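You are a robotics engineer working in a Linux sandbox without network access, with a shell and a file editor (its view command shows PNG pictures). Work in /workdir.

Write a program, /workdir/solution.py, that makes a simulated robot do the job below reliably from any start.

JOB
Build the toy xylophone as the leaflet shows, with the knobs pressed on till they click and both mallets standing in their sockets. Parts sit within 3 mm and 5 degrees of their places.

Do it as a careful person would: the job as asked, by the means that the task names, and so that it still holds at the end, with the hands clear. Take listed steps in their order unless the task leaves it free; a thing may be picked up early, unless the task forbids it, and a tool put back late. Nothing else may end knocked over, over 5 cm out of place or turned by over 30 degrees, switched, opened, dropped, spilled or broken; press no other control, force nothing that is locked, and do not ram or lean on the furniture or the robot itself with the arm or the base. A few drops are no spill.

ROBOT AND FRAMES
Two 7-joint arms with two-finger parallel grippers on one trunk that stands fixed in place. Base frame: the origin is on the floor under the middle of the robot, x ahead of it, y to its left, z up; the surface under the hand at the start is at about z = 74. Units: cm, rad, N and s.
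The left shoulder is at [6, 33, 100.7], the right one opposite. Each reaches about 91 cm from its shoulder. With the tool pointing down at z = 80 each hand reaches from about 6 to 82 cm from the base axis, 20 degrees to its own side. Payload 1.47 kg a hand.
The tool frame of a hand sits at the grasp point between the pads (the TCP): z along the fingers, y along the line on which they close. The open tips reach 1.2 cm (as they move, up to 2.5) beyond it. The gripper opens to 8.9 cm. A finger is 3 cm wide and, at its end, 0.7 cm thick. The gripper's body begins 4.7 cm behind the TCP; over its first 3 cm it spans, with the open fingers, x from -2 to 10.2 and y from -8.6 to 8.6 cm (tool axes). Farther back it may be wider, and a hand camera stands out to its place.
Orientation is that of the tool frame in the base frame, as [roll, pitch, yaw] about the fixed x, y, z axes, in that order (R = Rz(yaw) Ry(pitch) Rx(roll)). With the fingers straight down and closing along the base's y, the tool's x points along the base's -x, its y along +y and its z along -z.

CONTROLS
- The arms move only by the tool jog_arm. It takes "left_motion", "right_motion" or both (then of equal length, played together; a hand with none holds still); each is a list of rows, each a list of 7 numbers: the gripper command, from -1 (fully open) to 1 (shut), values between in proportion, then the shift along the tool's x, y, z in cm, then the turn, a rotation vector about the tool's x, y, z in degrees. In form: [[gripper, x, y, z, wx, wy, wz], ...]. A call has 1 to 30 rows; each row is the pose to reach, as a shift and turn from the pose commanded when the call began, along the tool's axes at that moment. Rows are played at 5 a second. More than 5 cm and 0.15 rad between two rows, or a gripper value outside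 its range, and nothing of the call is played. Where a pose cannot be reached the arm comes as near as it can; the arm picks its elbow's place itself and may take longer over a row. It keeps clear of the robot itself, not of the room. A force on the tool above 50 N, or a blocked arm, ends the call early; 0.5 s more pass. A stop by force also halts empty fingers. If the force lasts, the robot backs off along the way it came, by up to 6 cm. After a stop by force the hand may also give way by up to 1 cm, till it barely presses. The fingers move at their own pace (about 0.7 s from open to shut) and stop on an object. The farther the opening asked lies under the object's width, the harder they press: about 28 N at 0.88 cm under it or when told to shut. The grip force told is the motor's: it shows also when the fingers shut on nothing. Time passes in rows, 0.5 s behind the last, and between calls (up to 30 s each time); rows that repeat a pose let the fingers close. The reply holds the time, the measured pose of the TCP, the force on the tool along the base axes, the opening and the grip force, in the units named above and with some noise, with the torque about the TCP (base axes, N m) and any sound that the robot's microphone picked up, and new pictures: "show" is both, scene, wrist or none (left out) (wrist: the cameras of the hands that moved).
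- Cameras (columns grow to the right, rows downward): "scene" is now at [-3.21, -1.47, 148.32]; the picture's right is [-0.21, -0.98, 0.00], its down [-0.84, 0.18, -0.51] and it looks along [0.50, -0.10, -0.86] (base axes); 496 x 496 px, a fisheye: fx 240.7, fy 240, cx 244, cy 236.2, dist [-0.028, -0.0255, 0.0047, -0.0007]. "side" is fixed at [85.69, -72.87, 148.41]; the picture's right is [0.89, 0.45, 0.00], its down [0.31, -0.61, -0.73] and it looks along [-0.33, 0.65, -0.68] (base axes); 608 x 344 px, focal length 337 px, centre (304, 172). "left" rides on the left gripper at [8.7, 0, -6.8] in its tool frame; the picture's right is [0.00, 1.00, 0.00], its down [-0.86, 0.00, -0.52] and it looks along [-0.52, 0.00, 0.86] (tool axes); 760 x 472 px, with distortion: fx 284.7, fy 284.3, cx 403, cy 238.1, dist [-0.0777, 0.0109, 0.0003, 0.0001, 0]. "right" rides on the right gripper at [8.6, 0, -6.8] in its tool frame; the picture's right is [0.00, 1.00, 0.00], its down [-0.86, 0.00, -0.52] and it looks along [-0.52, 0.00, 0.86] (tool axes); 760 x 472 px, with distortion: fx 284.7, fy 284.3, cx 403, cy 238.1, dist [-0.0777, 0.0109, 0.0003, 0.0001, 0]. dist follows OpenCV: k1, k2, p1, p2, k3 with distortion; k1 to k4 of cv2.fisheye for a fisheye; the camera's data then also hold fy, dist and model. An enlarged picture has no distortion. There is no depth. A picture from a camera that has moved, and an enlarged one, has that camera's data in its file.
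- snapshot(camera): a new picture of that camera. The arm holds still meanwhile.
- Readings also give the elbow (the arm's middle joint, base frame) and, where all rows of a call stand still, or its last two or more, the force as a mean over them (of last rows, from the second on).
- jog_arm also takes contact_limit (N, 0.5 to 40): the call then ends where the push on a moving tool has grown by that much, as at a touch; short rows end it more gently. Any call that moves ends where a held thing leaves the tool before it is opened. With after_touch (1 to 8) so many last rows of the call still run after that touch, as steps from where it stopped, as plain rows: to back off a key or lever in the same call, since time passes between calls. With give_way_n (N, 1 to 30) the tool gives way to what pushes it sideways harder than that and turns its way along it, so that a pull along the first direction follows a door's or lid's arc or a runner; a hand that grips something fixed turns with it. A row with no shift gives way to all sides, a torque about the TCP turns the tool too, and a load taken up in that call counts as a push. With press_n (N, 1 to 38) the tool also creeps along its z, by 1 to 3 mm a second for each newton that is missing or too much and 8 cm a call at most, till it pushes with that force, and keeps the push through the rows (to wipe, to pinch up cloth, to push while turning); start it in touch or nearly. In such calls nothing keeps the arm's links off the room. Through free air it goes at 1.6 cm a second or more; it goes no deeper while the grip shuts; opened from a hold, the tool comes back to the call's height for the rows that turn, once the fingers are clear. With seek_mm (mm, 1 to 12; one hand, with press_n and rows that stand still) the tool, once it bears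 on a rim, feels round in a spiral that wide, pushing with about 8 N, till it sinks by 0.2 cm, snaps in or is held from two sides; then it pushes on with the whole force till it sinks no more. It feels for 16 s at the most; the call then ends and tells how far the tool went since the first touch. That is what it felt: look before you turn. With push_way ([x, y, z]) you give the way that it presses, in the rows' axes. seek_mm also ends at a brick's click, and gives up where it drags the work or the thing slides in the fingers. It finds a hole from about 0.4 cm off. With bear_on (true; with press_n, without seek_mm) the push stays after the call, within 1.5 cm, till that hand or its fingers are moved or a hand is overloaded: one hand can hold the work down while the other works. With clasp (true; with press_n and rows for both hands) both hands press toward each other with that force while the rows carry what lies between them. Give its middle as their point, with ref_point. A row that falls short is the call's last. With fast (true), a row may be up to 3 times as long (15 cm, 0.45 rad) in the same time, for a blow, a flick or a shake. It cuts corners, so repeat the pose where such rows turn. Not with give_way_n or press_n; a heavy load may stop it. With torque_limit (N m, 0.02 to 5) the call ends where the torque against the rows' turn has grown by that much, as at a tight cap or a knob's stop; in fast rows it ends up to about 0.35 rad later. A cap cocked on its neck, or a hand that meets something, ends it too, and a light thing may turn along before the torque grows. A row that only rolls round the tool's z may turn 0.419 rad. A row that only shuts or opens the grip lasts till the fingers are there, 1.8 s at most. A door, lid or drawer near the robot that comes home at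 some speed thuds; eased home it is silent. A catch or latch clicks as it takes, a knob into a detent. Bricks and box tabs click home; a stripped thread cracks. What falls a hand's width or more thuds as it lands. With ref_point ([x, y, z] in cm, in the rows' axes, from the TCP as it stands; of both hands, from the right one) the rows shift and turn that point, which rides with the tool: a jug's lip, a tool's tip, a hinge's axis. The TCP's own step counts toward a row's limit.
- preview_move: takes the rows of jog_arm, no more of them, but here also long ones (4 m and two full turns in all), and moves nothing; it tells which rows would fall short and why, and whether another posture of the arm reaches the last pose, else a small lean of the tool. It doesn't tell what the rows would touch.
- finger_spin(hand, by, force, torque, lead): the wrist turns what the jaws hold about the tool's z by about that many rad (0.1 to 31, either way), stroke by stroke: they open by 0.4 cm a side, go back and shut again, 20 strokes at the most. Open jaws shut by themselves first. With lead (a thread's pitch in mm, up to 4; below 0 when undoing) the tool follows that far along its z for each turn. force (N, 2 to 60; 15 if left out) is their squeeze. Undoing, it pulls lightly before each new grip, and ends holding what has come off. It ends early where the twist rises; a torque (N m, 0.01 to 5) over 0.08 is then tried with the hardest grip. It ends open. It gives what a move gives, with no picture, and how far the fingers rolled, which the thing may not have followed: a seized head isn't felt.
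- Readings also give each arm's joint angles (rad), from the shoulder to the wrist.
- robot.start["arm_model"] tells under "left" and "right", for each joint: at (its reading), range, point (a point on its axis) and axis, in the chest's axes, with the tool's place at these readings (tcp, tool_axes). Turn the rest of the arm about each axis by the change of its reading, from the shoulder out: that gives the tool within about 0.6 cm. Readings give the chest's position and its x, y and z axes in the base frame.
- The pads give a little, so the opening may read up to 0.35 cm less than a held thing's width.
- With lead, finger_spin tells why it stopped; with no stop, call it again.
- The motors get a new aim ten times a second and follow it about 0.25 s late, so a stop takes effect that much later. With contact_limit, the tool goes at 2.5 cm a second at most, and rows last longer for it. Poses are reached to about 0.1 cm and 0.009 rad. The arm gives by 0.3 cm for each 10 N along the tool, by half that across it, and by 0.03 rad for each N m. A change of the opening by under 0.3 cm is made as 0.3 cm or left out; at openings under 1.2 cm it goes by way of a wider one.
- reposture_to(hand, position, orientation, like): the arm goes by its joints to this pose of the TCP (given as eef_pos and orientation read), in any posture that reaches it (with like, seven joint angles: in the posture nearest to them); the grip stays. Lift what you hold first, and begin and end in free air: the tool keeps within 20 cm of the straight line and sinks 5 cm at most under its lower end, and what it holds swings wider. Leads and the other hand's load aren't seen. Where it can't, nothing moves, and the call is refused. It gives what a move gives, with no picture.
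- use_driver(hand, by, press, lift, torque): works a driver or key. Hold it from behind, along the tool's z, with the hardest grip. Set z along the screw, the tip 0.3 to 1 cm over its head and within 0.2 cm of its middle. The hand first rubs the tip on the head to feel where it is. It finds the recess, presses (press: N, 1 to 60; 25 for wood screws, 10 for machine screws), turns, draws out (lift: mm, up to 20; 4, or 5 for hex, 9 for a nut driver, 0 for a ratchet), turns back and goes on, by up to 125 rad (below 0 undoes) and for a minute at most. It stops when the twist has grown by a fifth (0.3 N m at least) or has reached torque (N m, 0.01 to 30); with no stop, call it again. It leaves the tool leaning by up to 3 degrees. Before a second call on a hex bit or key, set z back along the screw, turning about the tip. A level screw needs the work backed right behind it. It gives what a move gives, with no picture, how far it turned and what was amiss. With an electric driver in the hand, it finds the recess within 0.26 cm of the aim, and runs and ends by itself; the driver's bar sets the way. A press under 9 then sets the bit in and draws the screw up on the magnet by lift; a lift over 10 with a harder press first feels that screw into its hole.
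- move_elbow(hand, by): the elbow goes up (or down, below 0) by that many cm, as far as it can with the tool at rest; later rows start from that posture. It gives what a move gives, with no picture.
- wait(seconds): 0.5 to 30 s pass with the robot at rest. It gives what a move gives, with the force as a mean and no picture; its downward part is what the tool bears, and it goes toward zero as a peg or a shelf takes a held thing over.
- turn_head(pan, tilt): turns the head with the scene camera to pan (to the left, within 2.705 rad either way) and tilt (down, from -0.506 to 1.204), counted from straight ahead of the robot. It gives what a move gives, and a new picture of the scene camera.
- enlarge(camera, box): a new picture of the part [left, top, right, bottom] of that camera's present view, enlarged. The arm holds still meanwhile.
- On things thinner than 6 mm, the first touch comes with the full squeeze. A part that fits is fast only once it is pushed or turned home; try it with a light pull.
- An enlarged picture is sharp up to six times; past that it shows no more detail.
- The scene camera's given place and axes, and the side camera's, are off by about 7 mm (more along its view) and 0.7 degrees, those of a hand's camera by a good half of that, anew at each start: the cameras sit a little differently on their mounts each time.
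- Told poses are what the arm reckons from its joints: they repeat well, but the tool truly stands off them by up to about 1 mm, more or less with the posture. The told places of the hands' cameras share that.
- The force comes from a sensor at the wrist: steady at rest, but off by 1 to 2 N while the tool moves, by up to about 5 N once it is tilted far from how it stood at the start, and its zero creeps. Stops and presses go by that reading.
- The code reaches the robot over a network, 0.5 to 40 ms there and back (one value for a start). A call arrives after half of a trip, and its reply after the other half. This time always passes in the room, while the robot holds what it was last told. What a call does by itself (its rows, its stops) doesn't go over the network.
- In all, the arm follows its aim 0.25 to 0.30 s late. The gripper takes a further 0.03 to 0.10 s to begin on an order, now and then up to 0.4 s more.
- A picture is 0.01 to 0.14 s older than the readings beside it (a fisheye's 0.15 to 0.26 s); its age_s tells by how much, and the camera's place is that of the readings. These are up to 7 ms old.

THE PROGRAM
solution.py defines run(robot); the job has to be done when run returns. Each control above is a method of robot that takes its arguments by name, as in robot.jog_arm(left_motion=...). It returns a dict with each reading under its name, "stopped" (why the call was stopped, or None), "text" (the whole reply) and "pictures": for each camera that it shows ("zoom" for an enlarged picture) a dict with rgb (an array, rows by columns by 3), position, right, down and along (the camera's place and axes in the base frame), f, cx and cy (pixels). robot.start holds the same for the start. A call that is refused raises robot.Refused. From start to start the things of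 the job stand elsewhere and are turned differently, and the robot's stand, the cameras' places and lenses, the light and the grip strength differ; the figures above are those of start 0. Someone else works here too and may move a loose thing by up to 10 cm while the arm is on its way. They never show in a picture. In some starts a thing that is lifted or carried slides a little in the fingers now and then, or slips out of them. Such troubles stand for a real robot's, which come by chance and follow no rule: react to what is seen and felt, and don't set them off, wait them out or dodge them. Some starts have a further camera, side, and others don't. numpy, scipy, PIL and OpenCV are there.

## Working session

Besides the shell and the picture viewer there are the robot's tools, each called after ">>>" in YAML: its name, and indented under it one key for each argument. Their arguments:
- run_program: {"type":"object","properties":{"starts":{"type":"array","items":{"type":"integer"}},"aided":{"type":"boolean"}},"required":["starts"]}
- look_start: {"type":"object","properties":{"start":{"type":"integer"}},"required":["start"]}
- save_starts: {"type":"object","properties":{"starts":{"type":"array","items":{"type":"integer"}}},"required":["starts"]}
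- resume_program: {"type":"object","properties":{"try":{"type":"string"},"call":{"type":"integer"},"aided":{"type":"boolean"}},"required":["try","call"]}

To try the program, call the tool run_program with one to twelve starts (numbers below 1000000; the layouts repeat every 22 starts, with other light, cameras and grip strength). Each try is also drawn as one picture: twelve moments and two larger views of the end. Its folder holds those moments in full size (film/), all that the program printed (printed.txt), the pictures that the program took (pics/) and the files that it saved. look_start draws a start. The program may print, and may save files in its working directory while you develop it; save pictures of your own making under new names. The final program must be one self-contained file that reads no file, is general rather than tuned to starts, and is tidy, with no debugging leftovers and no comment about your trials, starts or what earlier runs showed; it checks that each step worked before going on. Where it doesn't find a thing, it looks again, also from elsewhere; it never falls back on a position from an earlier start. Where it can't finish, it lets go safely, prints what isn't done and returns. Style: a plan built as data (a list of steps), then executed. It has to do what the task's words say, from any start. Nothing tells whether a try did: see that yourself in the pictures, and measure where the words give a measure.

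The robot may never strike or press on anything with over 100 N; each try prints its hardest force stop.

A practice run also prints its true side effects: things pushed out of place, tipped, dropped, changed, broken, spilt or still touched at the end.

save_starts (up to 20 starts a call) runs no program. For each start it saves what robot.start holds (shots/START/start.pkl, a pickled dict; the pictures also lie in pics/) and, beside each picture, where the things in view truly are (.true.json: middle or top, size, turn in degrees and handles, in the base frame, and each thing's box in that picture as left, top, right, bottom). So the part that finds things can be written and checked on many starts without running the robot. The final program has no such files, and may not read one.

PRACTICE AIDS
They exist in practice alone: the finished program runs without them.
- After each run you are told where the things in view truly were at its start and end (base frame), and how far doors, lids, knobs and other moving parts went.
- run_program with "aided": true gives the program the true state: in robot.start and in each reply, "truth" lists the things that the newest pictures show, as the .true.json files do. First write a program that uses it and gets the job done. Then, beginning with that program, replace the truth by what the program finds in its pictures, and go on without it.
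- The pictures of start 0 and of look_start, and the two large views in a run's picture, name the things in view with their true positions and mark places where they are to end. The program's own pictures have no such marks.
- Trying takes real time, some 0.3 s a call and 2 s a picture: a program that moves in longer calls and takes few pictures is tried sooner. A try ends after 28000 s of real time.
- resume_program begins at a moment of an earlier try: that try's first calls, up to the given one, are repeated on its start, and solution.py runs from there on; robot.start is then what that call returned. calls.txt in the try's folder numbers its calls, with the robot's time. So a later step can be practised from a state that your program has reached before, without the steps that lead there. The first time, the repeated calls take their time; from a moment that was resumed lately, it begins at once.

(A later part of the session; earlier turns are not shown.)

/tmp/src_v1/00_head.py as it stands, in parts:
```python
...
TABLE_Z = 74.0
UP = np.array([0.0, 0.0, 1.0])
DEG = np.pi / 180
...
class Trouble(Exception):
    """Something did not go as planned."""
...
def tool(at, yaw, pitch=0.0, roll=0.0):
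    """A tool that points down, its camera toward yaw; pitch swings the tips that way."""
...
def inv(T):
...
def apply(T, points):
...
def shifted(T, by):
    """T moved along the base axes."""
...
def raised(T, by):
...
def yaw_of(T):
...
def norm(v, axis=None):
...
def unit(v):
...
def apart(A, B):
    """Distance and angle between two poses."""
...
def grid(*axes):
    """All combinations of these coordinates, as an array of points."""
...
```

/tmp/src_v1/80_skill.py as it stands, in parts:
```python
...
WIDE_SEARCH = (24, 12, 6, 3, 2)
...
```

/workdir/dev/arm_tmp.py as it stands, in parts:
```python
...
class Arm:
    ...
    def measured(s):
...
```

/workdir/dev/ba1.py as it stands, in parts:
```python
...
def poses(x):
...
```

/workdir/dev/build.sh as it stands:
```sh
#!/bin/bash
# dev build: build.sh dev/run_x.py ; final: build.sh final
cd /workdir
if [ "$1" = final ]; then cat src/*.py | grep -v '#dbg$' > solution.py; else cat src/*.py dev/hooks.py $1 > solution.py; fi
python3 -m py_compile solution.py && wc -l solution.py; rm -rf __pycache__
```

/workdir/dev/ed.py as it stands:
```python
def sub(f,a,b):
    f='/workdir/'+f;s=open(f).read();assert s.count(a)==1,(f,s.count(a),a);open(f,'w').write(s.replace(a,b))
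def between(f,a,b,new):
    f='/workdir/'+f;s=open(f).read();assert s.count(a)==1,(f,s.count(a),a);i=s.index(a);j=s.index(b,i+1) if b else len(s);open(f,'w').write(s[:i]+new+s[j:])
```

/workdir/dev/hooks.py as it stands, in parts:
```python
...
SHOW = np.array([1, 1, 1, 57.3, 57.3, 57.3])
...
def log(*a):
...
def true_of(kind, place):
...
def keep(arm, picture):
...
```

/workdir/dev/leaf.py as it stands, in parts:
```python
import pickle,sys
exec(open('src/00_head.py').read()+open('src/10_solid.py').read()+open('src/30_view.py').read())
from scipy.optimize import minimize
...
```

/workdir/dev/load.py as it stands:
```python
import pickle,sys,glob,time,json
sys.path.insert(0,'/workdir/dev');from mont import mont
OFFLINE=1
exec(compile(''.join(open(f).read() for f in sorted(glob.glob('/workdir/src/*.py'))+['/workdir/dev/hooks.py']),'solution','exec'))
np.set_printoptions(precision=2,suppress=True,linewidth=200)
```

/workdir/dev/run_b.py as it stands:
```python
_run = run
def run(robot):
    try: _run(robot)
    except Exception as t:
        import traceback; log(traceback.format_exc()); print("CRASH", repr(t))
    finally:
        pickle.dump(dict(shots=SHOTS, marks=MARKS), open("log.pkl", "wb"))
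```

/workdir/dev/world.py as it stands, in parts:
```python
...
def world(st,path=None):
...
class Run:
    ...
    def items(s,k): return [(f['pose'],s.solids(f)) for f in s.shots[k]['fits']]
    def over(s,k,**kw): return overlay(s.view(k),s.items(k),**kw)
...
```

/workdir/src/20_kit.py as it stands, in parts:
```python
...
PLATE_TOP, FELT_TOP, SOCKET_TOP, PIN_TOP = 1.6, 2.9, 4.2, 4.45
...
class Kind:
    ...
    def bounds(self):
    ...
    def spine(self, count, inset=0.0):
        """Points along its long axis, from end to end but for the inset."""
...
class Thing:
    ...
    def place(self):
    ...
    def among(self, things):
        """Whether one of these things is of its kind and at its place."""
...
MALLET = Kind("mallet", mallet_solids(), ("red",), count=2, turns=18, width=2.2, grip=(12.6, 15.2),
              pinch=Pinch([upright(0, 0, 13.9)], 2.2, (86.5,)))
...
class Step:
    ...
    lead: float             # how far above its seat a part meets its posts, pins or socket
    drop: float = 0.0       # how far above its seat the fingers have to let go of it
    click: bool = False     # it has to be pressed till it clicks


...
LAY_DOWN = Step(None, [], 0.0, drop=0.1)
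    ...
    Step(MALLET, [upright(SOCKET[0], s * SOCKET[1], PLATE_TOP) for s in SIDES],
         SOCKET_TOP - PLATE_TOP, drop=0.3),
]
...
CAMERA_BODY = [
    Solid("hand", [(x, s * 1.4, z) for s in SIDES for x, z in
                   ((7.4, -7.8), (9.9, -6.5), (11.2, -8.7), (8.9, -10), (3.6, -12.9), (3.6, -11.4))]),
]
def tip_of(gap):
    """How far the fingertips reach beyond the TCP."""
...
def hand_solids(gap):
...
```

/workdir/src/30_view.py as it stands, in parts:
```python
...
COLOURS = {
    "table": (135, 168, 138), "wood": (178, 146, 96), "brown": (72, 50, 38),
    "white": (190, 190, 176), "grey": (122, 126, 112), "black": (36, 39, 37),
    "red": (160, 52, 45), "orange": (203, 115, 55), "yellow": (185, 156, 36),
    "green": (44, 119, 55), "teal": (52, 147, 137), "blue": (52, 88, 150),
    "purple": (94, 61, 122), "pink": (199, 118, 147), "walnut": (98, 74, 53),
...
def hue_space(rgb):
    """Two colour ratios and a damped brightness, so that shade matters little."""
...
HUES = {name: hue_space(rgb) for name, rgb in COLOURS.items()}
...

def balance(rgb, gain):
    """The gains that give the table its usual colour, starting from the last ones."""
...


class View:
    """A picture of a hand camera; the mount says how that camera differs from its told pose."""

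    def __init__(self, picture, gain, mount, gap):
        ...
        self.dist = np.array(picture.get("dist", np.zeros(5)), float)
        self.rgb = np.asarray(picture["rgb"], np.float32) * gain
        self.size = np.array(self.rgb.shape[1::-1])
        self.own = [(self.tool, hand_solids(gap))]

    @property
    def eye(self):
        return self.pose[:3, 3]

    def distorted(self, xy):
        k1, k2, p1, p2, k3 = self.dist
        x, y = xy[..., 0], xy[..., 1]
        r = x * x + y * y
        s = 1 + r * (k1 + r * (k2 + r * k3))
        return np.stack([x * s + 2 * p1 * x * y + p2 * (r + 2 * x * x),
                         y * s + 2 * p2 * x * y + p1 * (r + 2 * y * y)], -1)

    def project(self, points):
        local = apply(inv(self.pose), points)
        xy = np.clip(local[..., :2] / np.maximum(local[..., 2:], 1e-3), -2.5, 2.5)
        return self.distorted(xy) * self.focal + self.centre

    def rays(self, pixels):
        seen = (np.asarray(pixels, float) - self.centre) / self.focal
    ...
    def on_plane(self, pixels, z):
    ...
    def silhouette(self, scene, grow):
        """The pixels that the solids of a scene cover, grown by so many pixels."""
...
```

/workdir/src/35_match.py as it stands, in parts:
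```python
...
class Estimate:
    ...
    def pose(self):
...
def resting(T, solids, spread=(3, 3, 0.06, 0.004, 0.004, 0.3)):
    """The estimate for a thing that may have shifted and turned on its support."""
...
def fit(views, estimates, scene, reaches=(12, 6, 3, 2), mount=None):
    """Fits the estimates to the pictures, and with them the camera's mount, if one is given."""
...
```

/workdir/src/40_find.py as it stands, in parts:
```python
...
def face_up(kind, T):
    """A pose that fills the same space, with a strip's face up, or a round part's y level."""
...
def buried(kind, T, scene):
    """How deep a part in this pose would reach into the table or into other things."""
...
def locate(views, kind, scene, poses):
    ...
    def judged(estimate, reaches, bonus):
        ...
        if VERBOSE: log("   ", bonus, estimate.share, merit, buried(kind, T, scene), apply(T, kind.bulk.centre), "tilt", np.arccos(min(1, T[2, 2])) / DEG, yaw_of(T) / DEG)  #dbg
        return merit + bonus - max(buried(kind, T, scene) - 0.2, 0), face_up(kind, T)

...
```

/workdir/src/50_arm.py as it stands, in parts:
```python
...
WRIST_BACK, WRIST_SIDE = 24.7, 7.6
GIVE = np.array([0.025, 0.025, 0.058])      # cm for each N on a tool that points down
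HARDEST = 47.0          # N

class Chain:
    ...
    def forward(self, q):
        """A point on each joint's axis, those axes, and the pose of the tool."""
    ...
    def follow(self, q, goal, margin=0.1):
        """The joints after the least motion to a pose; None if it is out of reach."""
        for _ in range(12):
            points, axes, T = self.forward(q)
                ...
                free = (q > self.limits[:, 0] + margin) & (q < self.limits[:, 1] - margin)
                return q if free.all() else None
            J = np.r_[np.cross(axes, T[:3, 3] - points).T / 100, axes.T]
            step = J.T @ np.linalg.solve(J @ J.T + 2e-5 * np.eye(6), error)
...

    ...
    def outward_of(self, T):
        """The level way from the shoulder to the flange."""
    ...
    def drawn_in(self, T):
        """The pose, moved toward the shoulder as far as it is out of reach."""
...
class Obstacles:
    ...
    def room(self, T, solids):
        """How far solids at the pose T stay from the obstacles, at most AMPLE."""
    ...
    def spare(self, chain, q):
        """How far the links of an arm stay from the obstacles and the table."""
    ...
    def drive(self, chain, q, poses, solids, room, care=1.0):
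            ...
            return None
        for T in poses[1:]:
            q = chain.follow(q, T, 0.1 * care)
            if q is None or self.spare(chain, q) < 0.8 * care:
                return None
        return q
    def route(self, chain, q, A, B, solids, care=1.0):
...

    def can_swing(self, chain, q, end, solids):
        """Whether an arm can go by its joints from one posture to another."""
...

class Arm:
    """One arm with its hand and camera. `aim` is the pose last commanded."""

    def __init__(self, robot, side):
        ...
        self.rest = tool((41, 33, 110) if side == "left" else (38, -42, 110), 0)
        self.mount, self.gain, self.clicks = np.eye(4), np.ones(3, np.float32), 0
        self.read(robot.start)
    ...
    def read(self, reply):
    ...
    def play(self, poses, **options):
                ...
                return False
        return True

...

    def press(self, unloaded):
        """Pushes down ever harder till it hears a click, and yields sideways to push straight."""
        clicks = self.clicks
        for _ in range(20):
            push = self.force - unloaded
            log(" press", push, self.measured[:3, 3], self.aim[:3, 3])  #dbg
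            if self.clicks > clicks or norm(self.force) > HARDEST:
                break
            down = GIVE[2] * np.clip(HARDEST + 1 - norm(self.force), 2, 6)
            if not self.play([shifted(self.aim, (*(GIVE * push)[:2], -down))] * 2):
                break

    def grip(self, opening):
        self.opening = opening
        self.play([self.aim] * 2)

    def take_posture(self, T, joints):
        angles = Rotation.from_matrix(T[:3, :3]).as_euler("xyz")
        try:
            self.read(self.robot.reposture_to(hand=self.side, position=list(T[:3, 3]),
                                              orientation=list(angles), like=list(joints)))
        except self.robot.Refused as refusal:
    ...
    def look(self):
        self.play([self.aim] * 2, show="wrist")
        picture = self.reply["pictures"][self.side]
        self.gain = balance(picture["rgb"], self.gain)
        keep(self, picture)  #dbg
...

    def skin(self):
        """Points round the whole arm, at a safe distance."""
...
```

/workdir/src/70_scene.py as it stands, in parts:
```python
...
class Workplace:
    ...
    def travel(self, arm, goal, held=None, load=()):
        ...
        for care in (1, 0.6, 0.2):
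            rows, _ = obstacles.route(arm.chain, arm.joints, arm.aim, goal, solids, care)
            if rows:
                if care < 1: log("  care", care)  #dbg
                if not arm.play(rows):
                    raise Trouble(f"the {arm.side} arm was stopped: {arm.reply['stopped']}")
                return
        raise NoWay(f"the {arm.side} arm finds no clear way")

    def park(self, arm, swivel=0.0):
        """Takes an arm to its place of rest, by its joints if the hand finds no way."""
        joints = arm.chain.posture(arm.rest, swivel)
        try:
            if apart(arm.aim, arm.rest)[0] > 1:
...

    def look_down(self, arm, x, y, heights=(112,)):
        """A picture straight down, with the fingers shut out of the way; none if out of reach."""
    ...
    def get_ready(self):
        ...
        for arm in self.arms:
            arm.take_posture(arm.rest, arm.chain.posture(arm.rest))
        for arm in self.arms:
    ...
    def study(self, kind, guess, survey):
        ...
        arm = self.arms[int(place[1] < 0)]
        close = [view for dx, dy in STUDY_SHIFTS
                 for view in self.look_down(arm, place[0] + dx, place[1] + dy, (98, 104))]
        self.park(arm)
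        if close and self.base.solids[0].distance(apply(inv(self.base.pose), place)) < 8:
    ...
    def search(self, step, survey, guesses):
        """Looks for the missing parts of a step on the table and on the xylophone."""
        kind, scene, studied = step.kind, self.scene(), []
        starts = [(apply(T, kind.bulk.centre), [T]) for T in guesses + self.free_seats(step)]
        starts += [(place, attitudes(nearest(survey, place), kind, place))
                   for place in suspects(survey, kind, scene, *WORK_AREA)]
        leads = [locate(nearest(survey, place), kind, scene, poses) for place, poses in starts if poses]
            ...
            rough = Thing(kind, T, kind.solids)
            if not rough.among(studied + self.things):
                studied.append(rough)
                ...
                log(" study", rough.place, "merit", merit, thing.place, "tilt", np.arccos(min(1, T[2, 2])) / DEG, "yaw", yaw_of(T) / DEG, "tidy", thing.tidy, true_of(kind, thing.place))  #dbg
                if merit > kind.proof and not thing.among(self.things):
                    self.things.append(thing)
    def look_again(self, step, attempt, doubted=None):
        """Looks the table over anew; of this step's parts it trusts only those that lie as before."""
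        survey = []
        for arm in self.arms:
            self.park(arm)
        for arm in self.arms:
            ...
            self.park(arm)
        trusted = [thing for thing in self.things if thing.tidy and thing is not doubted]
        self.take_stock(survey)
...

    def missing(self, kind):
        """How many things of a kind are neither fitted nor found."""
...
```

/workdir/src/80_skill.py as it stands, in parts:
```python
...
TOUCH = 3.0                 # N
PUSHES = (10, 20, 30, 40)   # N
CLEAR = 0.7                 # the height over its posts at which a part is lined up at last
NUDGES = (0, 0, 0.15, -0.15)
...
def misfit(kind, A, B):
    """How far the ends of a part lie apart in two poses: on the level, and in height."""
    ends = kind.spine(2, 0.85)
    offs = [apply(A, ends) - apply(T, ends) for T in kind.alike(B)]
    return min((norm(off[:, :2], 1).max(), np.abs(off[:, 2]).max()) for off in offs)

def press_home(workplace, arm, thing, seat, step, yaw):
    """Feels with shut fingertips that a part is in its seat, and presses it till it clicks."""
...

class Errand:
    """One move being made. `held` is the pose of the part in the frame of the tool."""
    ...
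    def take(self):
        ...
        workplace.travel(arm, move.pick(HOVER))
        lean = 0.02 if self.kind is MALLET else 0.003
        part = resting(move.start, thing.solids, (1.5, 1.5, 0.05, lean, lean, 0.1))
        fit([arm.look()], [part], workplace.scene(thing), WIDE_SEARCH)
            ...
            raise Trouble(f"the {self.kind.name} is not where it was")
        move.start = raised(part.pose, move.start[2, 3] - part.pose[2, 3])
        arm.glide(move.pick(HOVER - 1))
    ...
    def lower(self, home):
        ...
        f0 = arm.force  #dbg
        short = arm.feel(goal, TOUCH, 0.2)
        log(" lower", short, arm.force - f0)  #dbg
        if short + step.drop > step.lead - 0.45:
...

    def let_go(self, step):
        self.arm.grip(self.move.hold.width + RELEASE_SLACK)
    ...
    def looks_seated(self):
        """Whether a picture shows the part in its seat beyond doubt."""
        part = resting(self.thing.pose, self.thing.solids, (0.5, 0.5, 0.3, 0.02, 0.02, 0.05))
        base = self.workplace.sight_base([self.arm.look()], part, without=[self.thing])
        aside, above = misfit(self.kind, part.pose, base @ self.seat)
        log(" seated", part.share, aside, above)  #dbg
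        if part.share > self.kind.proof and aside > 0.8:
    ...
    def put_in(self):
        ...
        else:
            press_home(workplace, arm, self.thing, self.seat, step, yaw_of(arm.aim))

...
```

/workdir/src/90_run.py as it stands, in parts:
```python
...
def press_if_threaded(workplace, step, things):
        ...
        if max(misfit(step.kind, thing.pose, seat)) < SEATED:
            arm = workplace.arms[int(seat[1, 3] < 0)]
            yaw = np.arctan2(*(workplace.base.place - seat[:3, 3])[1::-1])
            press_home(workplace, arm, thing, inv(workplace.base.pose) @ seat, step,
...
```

```bash
cd /workdir && cat > /tmp/e2.py <<'EOF'
exec(open('/workdir/dev/ed.py').read())
# ---- press
between('src/50_arm.py','    def press(self, unloaded):','    def grip(self, opening):','''    def press(self, unloaded):
        """Pushes down ever harder till it hears a click, and lets up; tells whether it heard one.

        A loaded arm tends away from its shoulder, so the aim yields to keep the push straight."""
        start, clicks = self.aim, self.clicks
        way = -UP - 0.4 * unit(self.chain.outward_of(start))
        for _ in range(16):
            push = self.force - unloaded
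            log(" press", push, self.measured[:3, 3])  #dbg
            if self.clicks > clicks or norm(self.force) > HARDEST:
                break
            more = np.clip(HARDEST + 1 - norm(self.force), 2, 6)
            step = GIVE * (more * way + 0.6 * push * (1, 1, 0))
            if not self.play([shifted(self.aim, step)] * 2):
                break
        self.glide(start, 0.7)
        return self.clicks > clicks

''')
sub('src/50_arm.py','''GIVE = np.array([0.025, 0.025, 0.058])      # cm for each N on a tool that points down
''','''GIVE = 0.075            # cm for each N on the tool
''')
# ---- singular shoulder
sub('src/50_arm.py','''        """The joints after the least motion to a pose; None if it is out of reach."""
''','''        """The joints after the least motion to a pose.

        None if it is out of reach, near a joint's end, or near where the shoulder flips over."""
''')
sub('src/50_arm.py','''                return q if free.all() else None
''','''                return q if free.all() and np.hypot(q[1], np.cos(q[2])) > 6 * margin else None
''')
sub('src/50_arm.py','''        for T in poses[1:]:
            q = chain.follow(q, T, 0.1 * care)
            if q is None or self.spare(chain, q) < 0.8 * care:
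''','''        least = 0.8 * care if care > 0.5 else min(0.2, self.spare(chain, q) - 0.2)
        for T in poses[1:]:
            q = chain.follow(q, T, 0.1 * care)
            if q is None or self.spare(chain, q) < least:
''')
between('src/50_arm.py','    def can_swing(self','\n\nclass Arm:','''    def swing(self, chain, q, end, solids):
        """Postures that lead clear to the last one, if need be by way of an upright upper arm."""
        least = min(self.spare(chain, q), 0.5) - 0.2
        for way in ([end], [np.r_[q[0], 0, q[2], end[3:]], end]):
            if all(self.spare(chain, p) > least and self.room(chain.forward(p)[2], solids) > 0.5
                   for a, b in zip([q] + way, way) for p in np.linspace(a, b, 30)[1:]):
                return way
        return []
''')
between('src/50_arm.py','    def take_posture(self','        try:\n            self.read(self.robot.reposture','''    def take_posture(self, joints):
        T = self.chain.forward(joints)[2]
        angles = Rotation.from_matrix(T[:3, :3]).as_euler("xyz")
''')
between('src/70_scene.py','        joints = arm.chain.posture(arm.rest, swivel)\n','    def look_down(','''        joints, solids = arm.chain.posture(arm.rest, swivel), hand_solids(arm.gap) + CAMERA_BODY
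        if apart(arm.aim, arm.rest)[0] > 1:
            with contextlib.suppress(NoWay):
                self.travel(arm, arm.rest)
        while np.abs(joints - arm.joints).max() > 0.05:
            way = self.obstacles(arm).swing(arm.chain, arm.joints, joints, solids)
            if len(way) != 1 or arm.aim[2, 3] < 109: log("  swing", arm.side, len(way), arm.joints, arm.aim[:3, 3])  #dbg
            if way or arm.aim[2, 3] > arm.rest[2, 3] - 1:
                for posture in way or [joints]:
                    arm.take_posture(posture)
                return
            self.travel(arm, arm.chain.drawn_in(shifted(arm.aim, (-1, 0, 3))))

''')
sub('src/70_scene.py','arm.take_posture(arm.rest, arm.chain.posture(arm.rest))','arm.take_posture(arm.chain.posture(arm.rest))')
sub('src/70_scene.py','''            rows, _ = obstacles.route(arm.chain, arm.joints, arm.aim, goal, solids, care)
''','''            rows, end = obstacles.route(arm.chain, arm.joints, arm.aim, goal, solids, care)
''')
sub('src/70_scene.py','''stopped: {arm.reply['stopped']}")
''','''stopped: {arm.reply['stopped']}")
                if np.abs(end - arm.joints).max() > 0.12: log("  joints off", end, arm.joints)  #dbg
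''')
# ---- white balance
between('src/30_view.py','def balance(rgb, gain):','class View:','')
sub('src/30_view.py','''        self.rgb = np.asarray(picture["rgb"], np.float32) * gain
        self.size = np.array(self.rgb.shape[1::-1])
        self.own = [(self.tool, hand_solids(gap))]
''','''        self.own = [(self.tool, hand_solids(gap))]
        rgb = np.asarray(picture["rgb"], np.float32)
        self.size = np.array(rgb.shape[1::-1])
        self.gain = self.balance(rgb, gain)
        self.rgb = rgb * self.gain

    def balance(self, rgb, gain):
        """The gains that give the table its usual colour, starting from the last ones, if any."""
        pixels = grid(*(np.arange(0, side, 6) for side in self.size))
        x, y, _ = self.on_plane(pixels, TABLE_Z).T
        bare = self.silhouette(self.own, 6)[tuple(pixels.T[::-1])] == 0
        colours = rgb[tuple(pixels[bare & (x > 24) & (x < 76) & (np.abs(y) < 46)].T[::-1])]
        if gain is None:
            gain = COLOURS["table"] / np.median(colours, 0)
        for width in (0.2, 0.1):
            table = norm(hue_space(colours * gain) - HUES["table"], 1) < width
            if table.sum() > 300:
                gain = COLOURS["table"] / np.median(colours[table], 0)
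        return np.float32(gain)
''')
between('src/50_arm.py','        picture = self.reply["pictures"][self.side]\n','    def skin(self):','''        view = View(self.reply["pictures"][self.side], self.gain, self.mount, self.gap)
        self.gain = view.gain
        keep(self, self.reply["pictures"][self.side])  #dbg
        return view

''')
sub('src/50_arm.py','self.mount, self.gain, self.clicks = np.eye(4), np.ones(3, np.float32), 0','self.mount, self.gain, self.clicks = np.eye(4), None, 0')
# ---- study, search, look_again
sub('src/70_scene.py','''        close = [view for dx, dy in STUDY_SHIFTS
                 for view in self.look_down(arm, place[0] + dx, place[1] + dy, (98, 104))]
''','''        heights = np.array([98, 104]) + 0.55 * kind.bounds[1, 2]
        close = [view for dx, dy in STUDY_SHIFTS
                 for view in self.look_down(arm, place[0] + dx, place[1] + dy, heights)]
''')
sub('src/70_scene.py','''        kind, scene, studied = step.kind, self.scene(), []
''','''        kind, scene, studied = step.kind, self.scene(), []
        fitted = [Thing(kind, self.base.pose @ seat, []) for seated, seat in self.seated
                  if seated is kind]
''')
sub('src/70_scene.py','if not rough.among(studied + self.things):','if not rough.among(studied + self.things + fitted):')
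sub('src/70_scene.py','if merit > kind.proof and not thing.among(self.things):','if merit > kind.proof and not thing.among(self.things + fitted):')
sub('src/40_find.py','return merit + bonus - max(buried(kind, T, scene) - 0.2, 0), face_up(kind, T)','return merit + bonus - 2 * max(buried(kind, T, scene) - 0.2, 0), face_up(kind, T)')
between('src/70_scene.py','        trusted = [thing for thing in self.things if thing.tidy','    def missing(self','''        known = list(self.things)
        trusted = [thing for thing in known if thing.tidy and thing is not doubted]
        self.take_stock(survey)
        unsure = [thing for thing in self.things if thing.kind is step.kind and not thing.among(trusted)]
        self.things = [thing for thing in self.things if thing not in unsure]
        for thing in [thing for thing in known if not thing.among(self.things + unsure)]:
            if self.missing(thing.kind):
                (unsure if thing.kind is step.kind else self.things).append(thing)
        self.map(survey)
        if self.missing(step.kind):
            self.search(step, survey, [thing.pose for thing in unsure])
            self.map(survey)

''')
sub('src/70_scene.py','''        """Looks the table over anew; of this step's parts it trusts only those that lie as before."""
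''','''        """Looks the table over anew; of this step's parts it trusts only those that lie as before.

        Other things that it misses are still kept clear of."""
''')
# ---- seating
sub('src/20_kit.py','SOCKET_TOP - PLATE_TOP, drop=0.3),','SOCKET_TOP - PLATE_TOP, drop=-0.3),')
sub('src/20_kit.py','''    drop: float = 0.0       # how far above its seat the fingers have to let go of it
''','''    drop: float = 0.0       # how far above its seat it is let go; below 0, only once it stands
''')
sub('src/80_skill.py','PUSHES = (10, 20, 30, 40)   # N\n','')
sub('src/80_skill.py','''    """How far the ends of a part lie apart in two poses: on the level, and in height."""
    ends = kind.spine(2, 0.85)
''','''    """How far the ends, or the foot, of a part lie apart in two poses: level, and in height."""
    ends = kind.spine(2, 0.85)[:1 if kind.round else 2]
''')
between('src/80_skill.py','def press_home(','class Errand:','''def poise(workplace, thing, place):
    """Brings the handier hand over a place on a part, with its fingers shut; gives that arm."""
    ways = []
    for arm in workplace.arms:
        obstacles = workplace.obstacles(arm, thing)
        ways += [(hand_cost(arm, obstacles, T, 0.0) + np.dot(apart(arm.aim, T), (0.02, 0.2)), arm, T)
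                 for yaw in np.arange(-180, 180, 30) * DEG for T in [tool(place, yaw)]]
    for cost, arm, T in sorted(ways, key=lambda way: way[0])[:12]:
        with contextlib.suppress(NoWay):
            workplace.park(workplace.arms[arm is workplace.arms[0]])
            arm.grip(0.0)
            workplace.travel(arm, raised(T, 2.5))
            return arm
    raise Trouble(f"no hand gets over the {thing.kind.name}")


def press_home(workplace, thing, seat, step):
    """Feels with shut fingertips that a part is in its seat, and presses it till it clicks."""
    kind, base = thing.kind, workplace.base
    tap = apply(seat, (0 if kind.round else 1.4, 0, kind.bounds[1, 2] + tip_of(0)))
    arm = poise(workplace, thing, apply(base.pose, tap))
    workplace.sight_base([arm.look()], without=[thing])
    top = tool(apply(base.pose, tap), yaw_of(arm.aim))
    arm.glide(raised(top, 1.5))
    unloaded = arm.force
    there = abs(arm.feel(raised(top, -SEATED), TOUCH, 0.1) - SEATED) < SEATED
    log(" tap", arm.side, arm.measured[2, 3] - top[2, 3])  #dbg
    if there and step.click and not any(arm.press(unloaded) for _ in range(3)):
        print(f"A {kind.name} was pressed as hard as the arm may, but no click was heard.")
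    arm.glide(raised(top, SIGHT))
    if there:
        workplace.book(thing, seat)
    workplace.park(arm)
    if not there:
        raise Trouble(f"the {kind.name} does not sit right")


''')
sub('src/80_skill.py','press_home(workplace, arm, self.thing, self.seat, step, yaw_of(arm.aim))','press_home(workplace, self.thing, self.seat, step)')
between('src/90_run.py','            arm = workplace.arms[int(seat[1, 3] < 0)]\n','            return True','''            press_home(workplace, thing, inv(workplace.base.pose) @ seat, step)
''')
between('src/80_skill.py','        short = arm.feel(goal, TOUCH, 0.2)\n','    def let_go(','''        height = step.drop + arm.feel(goal, TOUCH, 0.2)
        log(" lower", height, arm.force - f0)  #dbg
        if height > step.lead - 0.45:
            return False
        if height > max(step.drop, 0.2) + 0.1 and not step.click:
            height = step.drop + arm.feel(goal, 10, 0.2)
            log(" lower", height, arm.force - f0)  #dbg
        return height < max(step.drop, 0.2) + 0.3

''')
sub('src/80_skill.py','''        part = resting(self.thing.pose, self.thing.solids, (0.5, 0.5, 0.3, 0.02, 0.02, 0.05))
''','''        lean = 0.04 if self.kind is MALLET else 0.02
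        part = resting(self.thing.pose, self.thing.solids, (0.5, 0.5, 0.3, lean, lean, 0.05))
''')
sub('src/80_skill.py','''        log(" seated", part.share, aside, above)  #dbg''','''        log(" seated", part.share, aside, above, "tilt", np.arccos(min(1, part.pose[2, 2])) / DEG, true_of(self.kind, self.thing.place) if self.kind is MALLET else "")  #dbg''')
# ---- hover fit
between('src/80_skill.py','        lean = 0.02 if self.kind is MALLET else 0.003\n','        move.start = raised(part.pose','''        lean, view, fits = 0.02 if self.kind is MALLET else 0.003, arm.look(), []
        for reaches in (WIDE_SEARCH, WIDE_SEARCH[2:]):
            fits.append(resting(move.start, thing.solids, (1.5, 1.5, 0.05, lean, lean, 0.1)))
            fit([view], fits[-1:], workplace.scene(thing), reaches)
        part = max(fits, key=lambda estimate: estimate.share)
        log(" at pick", part.share, part.change[:6] * SHOW, part.doubt[:2], "wide", fits[0].share)  #dbg
        if part.share < self.kind.proof or (move.step is not LAY_DOWN and part.doubt[:2].max() > 0.6):
            raise Trouble(f"the {self.kind.name} is not where it was")
''')
EOF
python3 /tmp/e2.py && dev/build.sh dev/run_drop.py && grep -h "at pick" runs/013*/log.txt runs/014*/log.txt | grep -oE "\[[0-9. ]+\]$" | tr -d '[]' | awk '{m=($1>$2)?$1:$2; print m}' | sort -n | tail -40 | tr '\n' ' '
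```

```text
2042 solution.py
0.04 0.04 0.04 0.04 0.04 0.04 0.04 0.04 0.04 0.04 0.04 0.04 0.04 0.04 0.05 0.05 0.05 0.05 0.05 0.05 0.05 0.05 0.05 0.06 0.06 0.06 0.08 0.15 0.23 0.23 0.24 0.24 0.25 0.26 0.27 0.27 0.27 0.27 0.27 0.28 
```

```bash
cd /workdir && python3 - <<'EOF'
exec(open('/workdir/dev/ed.py').read())
sub('src/80_skill.py','''    for cost, arm, T in sorted(ways, key=lambda way: way[0])[:12]:
''','''    for _, arm, T in sorted((way for way in ways if way[0] < np.inf), key=lambda way: way[0]):
''')
EOF
cat > /tmp/s.py <<'EOF'
exec(open('/workdir/dev/world.py').read())
import os
for r in sorted(os.listdir('/workdir/runs')):
    if r[:3] not in ('013','014'): continue
    R=Run(r);g={'left':None,'right':None};out={'left':[],'right':[]}
    for k in list(range(0,18))+list(range(18,len(R.shots),9)):
        h=R.shots[k];pic=dict(h['pic']);pic['rgb']=np.array(Image.open(R.files[k]).convert('RGB'))
        v=View(pic,g[h['side']],h['mount'],h['gap']);g[h['side']]=v.gain
        out[h['side']].append(np.r_[np.log(v.gain/v.gain[1])[[0,2]],np.log(v.gain[1]),np.abs(np.log(v.gain/h['gain'])).max()])
    print(r,*[f"{s[0]} chroma {np.median(a,0)[:2]} dev {np.abs(a-np.median(a,0))[:,:3].max(0)} vs old {a[:,3].max():.2f}" for s,a in ((s,np.array(a)) for s,a in out.items())],flush=True)
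EOF
python3 /tmp/s.py
```

```text
013_start0 l chroma [-0.04 -0.01] dev [0.01 0.02 0.21] vs old 0.10 r chroma [-0.05  0.02] dev [0.01 0.02 0.11] vs old 0.13
013_start1 l chroma [-0.   -0.08] dev [0.01 0.02 0.23] vs old 0.11 r chroma [ 0.01 -0.07] dev [0.01 0.02 0.14] vs old 0.19
013_start10 l chroma [-0.   -0.05] dev [0.02 0.03 0.17] vs old 0.23 r chroma [-0.01 -0.02] dev [0.01 0.01 0.12] vs old 0.12
013_start14 l chroma [-0.03  0.01] dev [0.01 0.02 0.2 ] vs old 0.13 r chroma [-0.04 -0.01] dev [0.01 0.02 0.15] vs old 0.19
013_start16 l chroma [ 0.04 -0.07] dev [0.01 0.03 0.15] vs old 0.13 r chroma [-0.05 -0.03] dev [0.01 0.02 0.14] vs old 0.17
013_start17 l chroma [ 0.02 -0.05] dev [0.01 0.01 0.17] vs old 0.13 r chroma [-0.01 -0.08] dev [0.01 0.01 0.15] vs old 0.17
013_start19 l chroma [-0.01 -0.07] dev [0.02 0.02 0.33] vs old 0.14 r chroma [ 0.02 -0.09] dev [0.01 0.01 0.1 ] vs old 0.11
013_start2 l chroma [-0.   -0.04] dev [0.03 0.02 0.27] vs old 0.14 r chroma [-0.04 -0.01] dev [0.01 0.03 0.14] vs old 0.25
013_start21 l chroma [-0.05 -0.02] dev [0.01 0.02 0.28] vs old 0.11 r chroma [-0.05 -0.02] dev [0.01 0.01 0.16] vs old 0.10
013_start6 l chroma [-0.01 -0.03] dev [0.01 0.02 0.15] vs old 0.21 r chroma [-0.03 -0.01] dev [0.01 0.03 0.23] vs old 0.19
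013_start7 l chroma [ 0.01 -0.08] dev [0.01 0.02 0.3 ] vs old 0.14 r chroma [ 0.03 -0.12] dev [0.02 0.02 0.17] vs old 0.16
013_start9 l chroma [-0.05 -0.04] dev [0.02 0.02 0.22] vs old 0.14 r chroma [-0.05 -0.03] dev [0.01 0.02 0.16] vs old 0.09
014_start22 l chroma [-0.03 -0.01] dev [0.01 0.04 0.24] vs old 0.15 r chroma [ 0.   -0.01] dev [0.01 0.02 0.12] vs old 0.15
014_start23 l chroma [-0.   -0.03] dev [0.02 0.02 0.12] vs old 0.30 r chroma [-0.   -0.04] dev [0.01 0.02 0.17] vs old 0.17
014_start24 l chroma [ 0.03 -0.05] dev [0.01 0.03 0.13] vs old 0.27 r chroma [-0.02 -0.02] dev [0.01 0.02 0.18] vs old 0.21
014_start25 l chroma [ 0.03 -0.04] dev [0.02 0.03 0.14] vs old 0.22 r chroma [ 0.01 -0.03] dev [0.02 0.03 0.13] vs old 0.14
014_start29 l chroma [-0.01 -0.03] dev [0.01 0.03 0.17] vs old 0.29 r chroma [ 0.02 -0.05] dev [0.02 0.02 0.14] vs old 0.18
014_start38 l chroma [-0.06 -0.02] dev [0.02 0.03 0.16] vs old 0.28 r chroma [-0.02 -0.04] dev [0.01 0.03 0.21] vs old 0.16
```

```bash
cd /workdir && ls dev/worlds | tr '\n' ' '; (timeout 560 python3 dev/tplan.py 0 1 2 3 4 5 6 7 8 9 > /tmp/p1.txt 2>&1 &) ; timeout 560 python3 dev/tplan.py 10 11 12 13 15 16 18 20 > /tmp/p2.txt 2>&1; sleep 15; cat /tmp/p1.txt /tmp/p2.txt | cut -c1-260
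```

```text
0.pkl 1.pkl 10.pkl 11.pkl 12.pkl 13.pkl 15.pkl 16.pkl 18.pkl 2.pkl 20.pkl 3.pkl 4.pkl 5.pkl 6.pkl 7.pkl 8.pkl 9.pkl 0 15s yell l c8 p39 o-1 r-13 k-12 s0.7 >65,12 8s
1 16s pink r c8 p20 o-0 | keep l c5 p30 o-2 k12 s0.35 >45,18 10s
2 16s pink r c6 p30 o-2 >35,-6 10s
3 10s gree l c4 p30 o-4 >45,12 | keep r c7 p30 o3
4 25s blue r c8 p10 o2 | purp l c7 p20 o-4 | knob l c7 p60 o-1 s0.35 >30,-12 19s
5 12s oran r c8 p20 o-4 | pink r c1 p-10 o0 >35,-30 6s
10 9s gree l c7 p20 o-2 | teal r c7 p10 o-0 | blue r c15 p20 o0 r-11 k-36 >45,-24
11 6s gree l c7 p0 o-4
12 9s red  l c6 p40 o-7 >60,12 | oran r c7 p20 o-0
13 8s 
15 20s rail l c6 p30 o-2 >50,36 7s | pink r c5 p40 o-4 >35,6 6s | knob l c7 p30 o-0 s0.35
16 14s teal r c10 p40 o-5 k12 >40,0 | pink r c13 p29 o3 r12 k24 >35,-18 | knob l c7 p30 o-0
18 27s blue r c6 p40 o-1 k-12 >35,0 7s | keep l c4 p30 o-0 k12 s0.35 >50,12 13s | knob l c9 p40 o-1
20 19s yell l c8 p0 o4 | purp l c9 p50 o-5 k12 >65,12 10s
```

```bash
cd /workdir && python3 - <<'EOF'
exec(open('/workdir/dev/ed.py').read())
sub('src/30_view.py','bare & (x > 24) & (x < 76) & (np.abs(y) < 46)]','bare & (x > 24) & (x < 98) & (np.abs(y) < 48)]')
EOF
python3 /tmp/s.py | cut -c1-140; dev/build.sh dev/run_drop.py
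```

```text
013_start0 l chroma [-0.04 -0.01] dev [0.01 0.04 0.27] vs old 0.02 r chroma [-0.05  0.02] dev [0.01 0.02 0.18] vs old 0.15
013_start1 l chroma [-0.   -0.08] dev [0.01 0.02 0.31] vs old 0.06 r chroma [ 0.01 -0.07] dev [0.01 0.02 0.15] vs old 0.13
013_start10 l chroma [-0.   -0.05] dev [0.03 0.03 0.2 ] vs old 0.11 r chroma [-0.01 -0.02] dev [0.01 0.01 0.1 ] vs old 0.08
013_start14 l chroma [-0.03  0.02] dev [0.01 0.03 0.24] vs old 0.06 r chroma [-0.05 -0.01] dev [0.01 0.03 0.19] vs old 0.15
013_start16 l chroma [ 0.04 -0.07] dev [0.01 0.05 0.21] vs old 0.13 r chroma [-0.05 -0.03] dev [0.02 0.03 0.17] vs old 0.22
013_start17 l chroma [ 0.02 -0.04] dev [0.02 0.03 0.23] vs old 0.12 r chroma [-0.01 -0.09] dev [0.01 0.01 0.15] vs old 0.14
013_start19 l chroma [-0.   -0.07] dev [0.02 0.02 0.29] vs old 0.06 r chroma [ 0.03 -0.09] dev [0.01 0.02 0.1 ] vs old 0.09
013_start2 l chroma [-0.   -0.04] dev [0.02 0.05 0.29] vs old 0.04 r chroma [-0.04 -0.  ] dev [0.02 0.03 0.2 ] vs old 0.23
013_start21 l chroma [-0.05 -0.03] dev [0.01 0.03 0.31] vs old 0.03 r chroma [-0.05 -0.02] dev [0.01 0.02 0.16] vs old 0.07
013_start6 l chroma [-0.01 -0.03] dev [0.02 0.04 0.16] vs old 0.29 r chroma [-0.03 -0.02] dev [0.02 0.02 0.25] vs old 0.16
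013_start7 l chroma [ 0.01 -0.08] dev [0.01 0.03 0.35] vs old 0.05 r chroma [ 0.04 -0.11] dev [0.01 0.02 0.18] vs old 0.18
013_start9 l chroma [-0.05 -0.04] dev [0.02 0.02 0.22] vs old 0.05 r chroma [-0.05 -0.03] dev [0.01 0.02 0.16] vs old 0.09
014_start22 l chroma [-0.03 -0.01] dev [0.01 0.04 0.29] vs old 0.04 r chroma [ 0.   -0.01] dev [0.01 0.02 0.15] vs old 0.11
014_start23 l chroma [-0.   -0.02] dev [0.02 0.04 0.14] vs old 0.10 r chroma [-0.   -0.04] dev [0.02 0.03 0.16] vs old 0.14
014_start24 l chroma [ 0.03 -0.04] dev [0.01 0.03 0.35] vs old 0.06 r chroma [-0.02 -0.02] dev [0.01 0.02 0.26] vs old 0.19
014_start25 l chroma [ 0.03 -0.03] dev [0.02 0.02 0.17] vs old 0.12 r chroma [ 0.01 -0.03] dev [0.01 0.03 0.14] vs old 0.07
014_start29 l chroma [-0.01 -0.03] dev [0.02 0.05 0.26] vs old 0.29 r chroma [ 0.03 -0.04] dev [0.02 0.03 0.14] vs old 0.18
014_start38 l chroma [-0.05 -0.  ] dev [0.02 0.05 0.18] vs old 0.09 r chroma [-0.02 -0.04] dev [0.01 0.03 0.22] vs old 0.18
2042 solution.py
```

```bash
cd /workdir && dev/build.sh dev/run_b.py
```

```text
2026 solution.py
```

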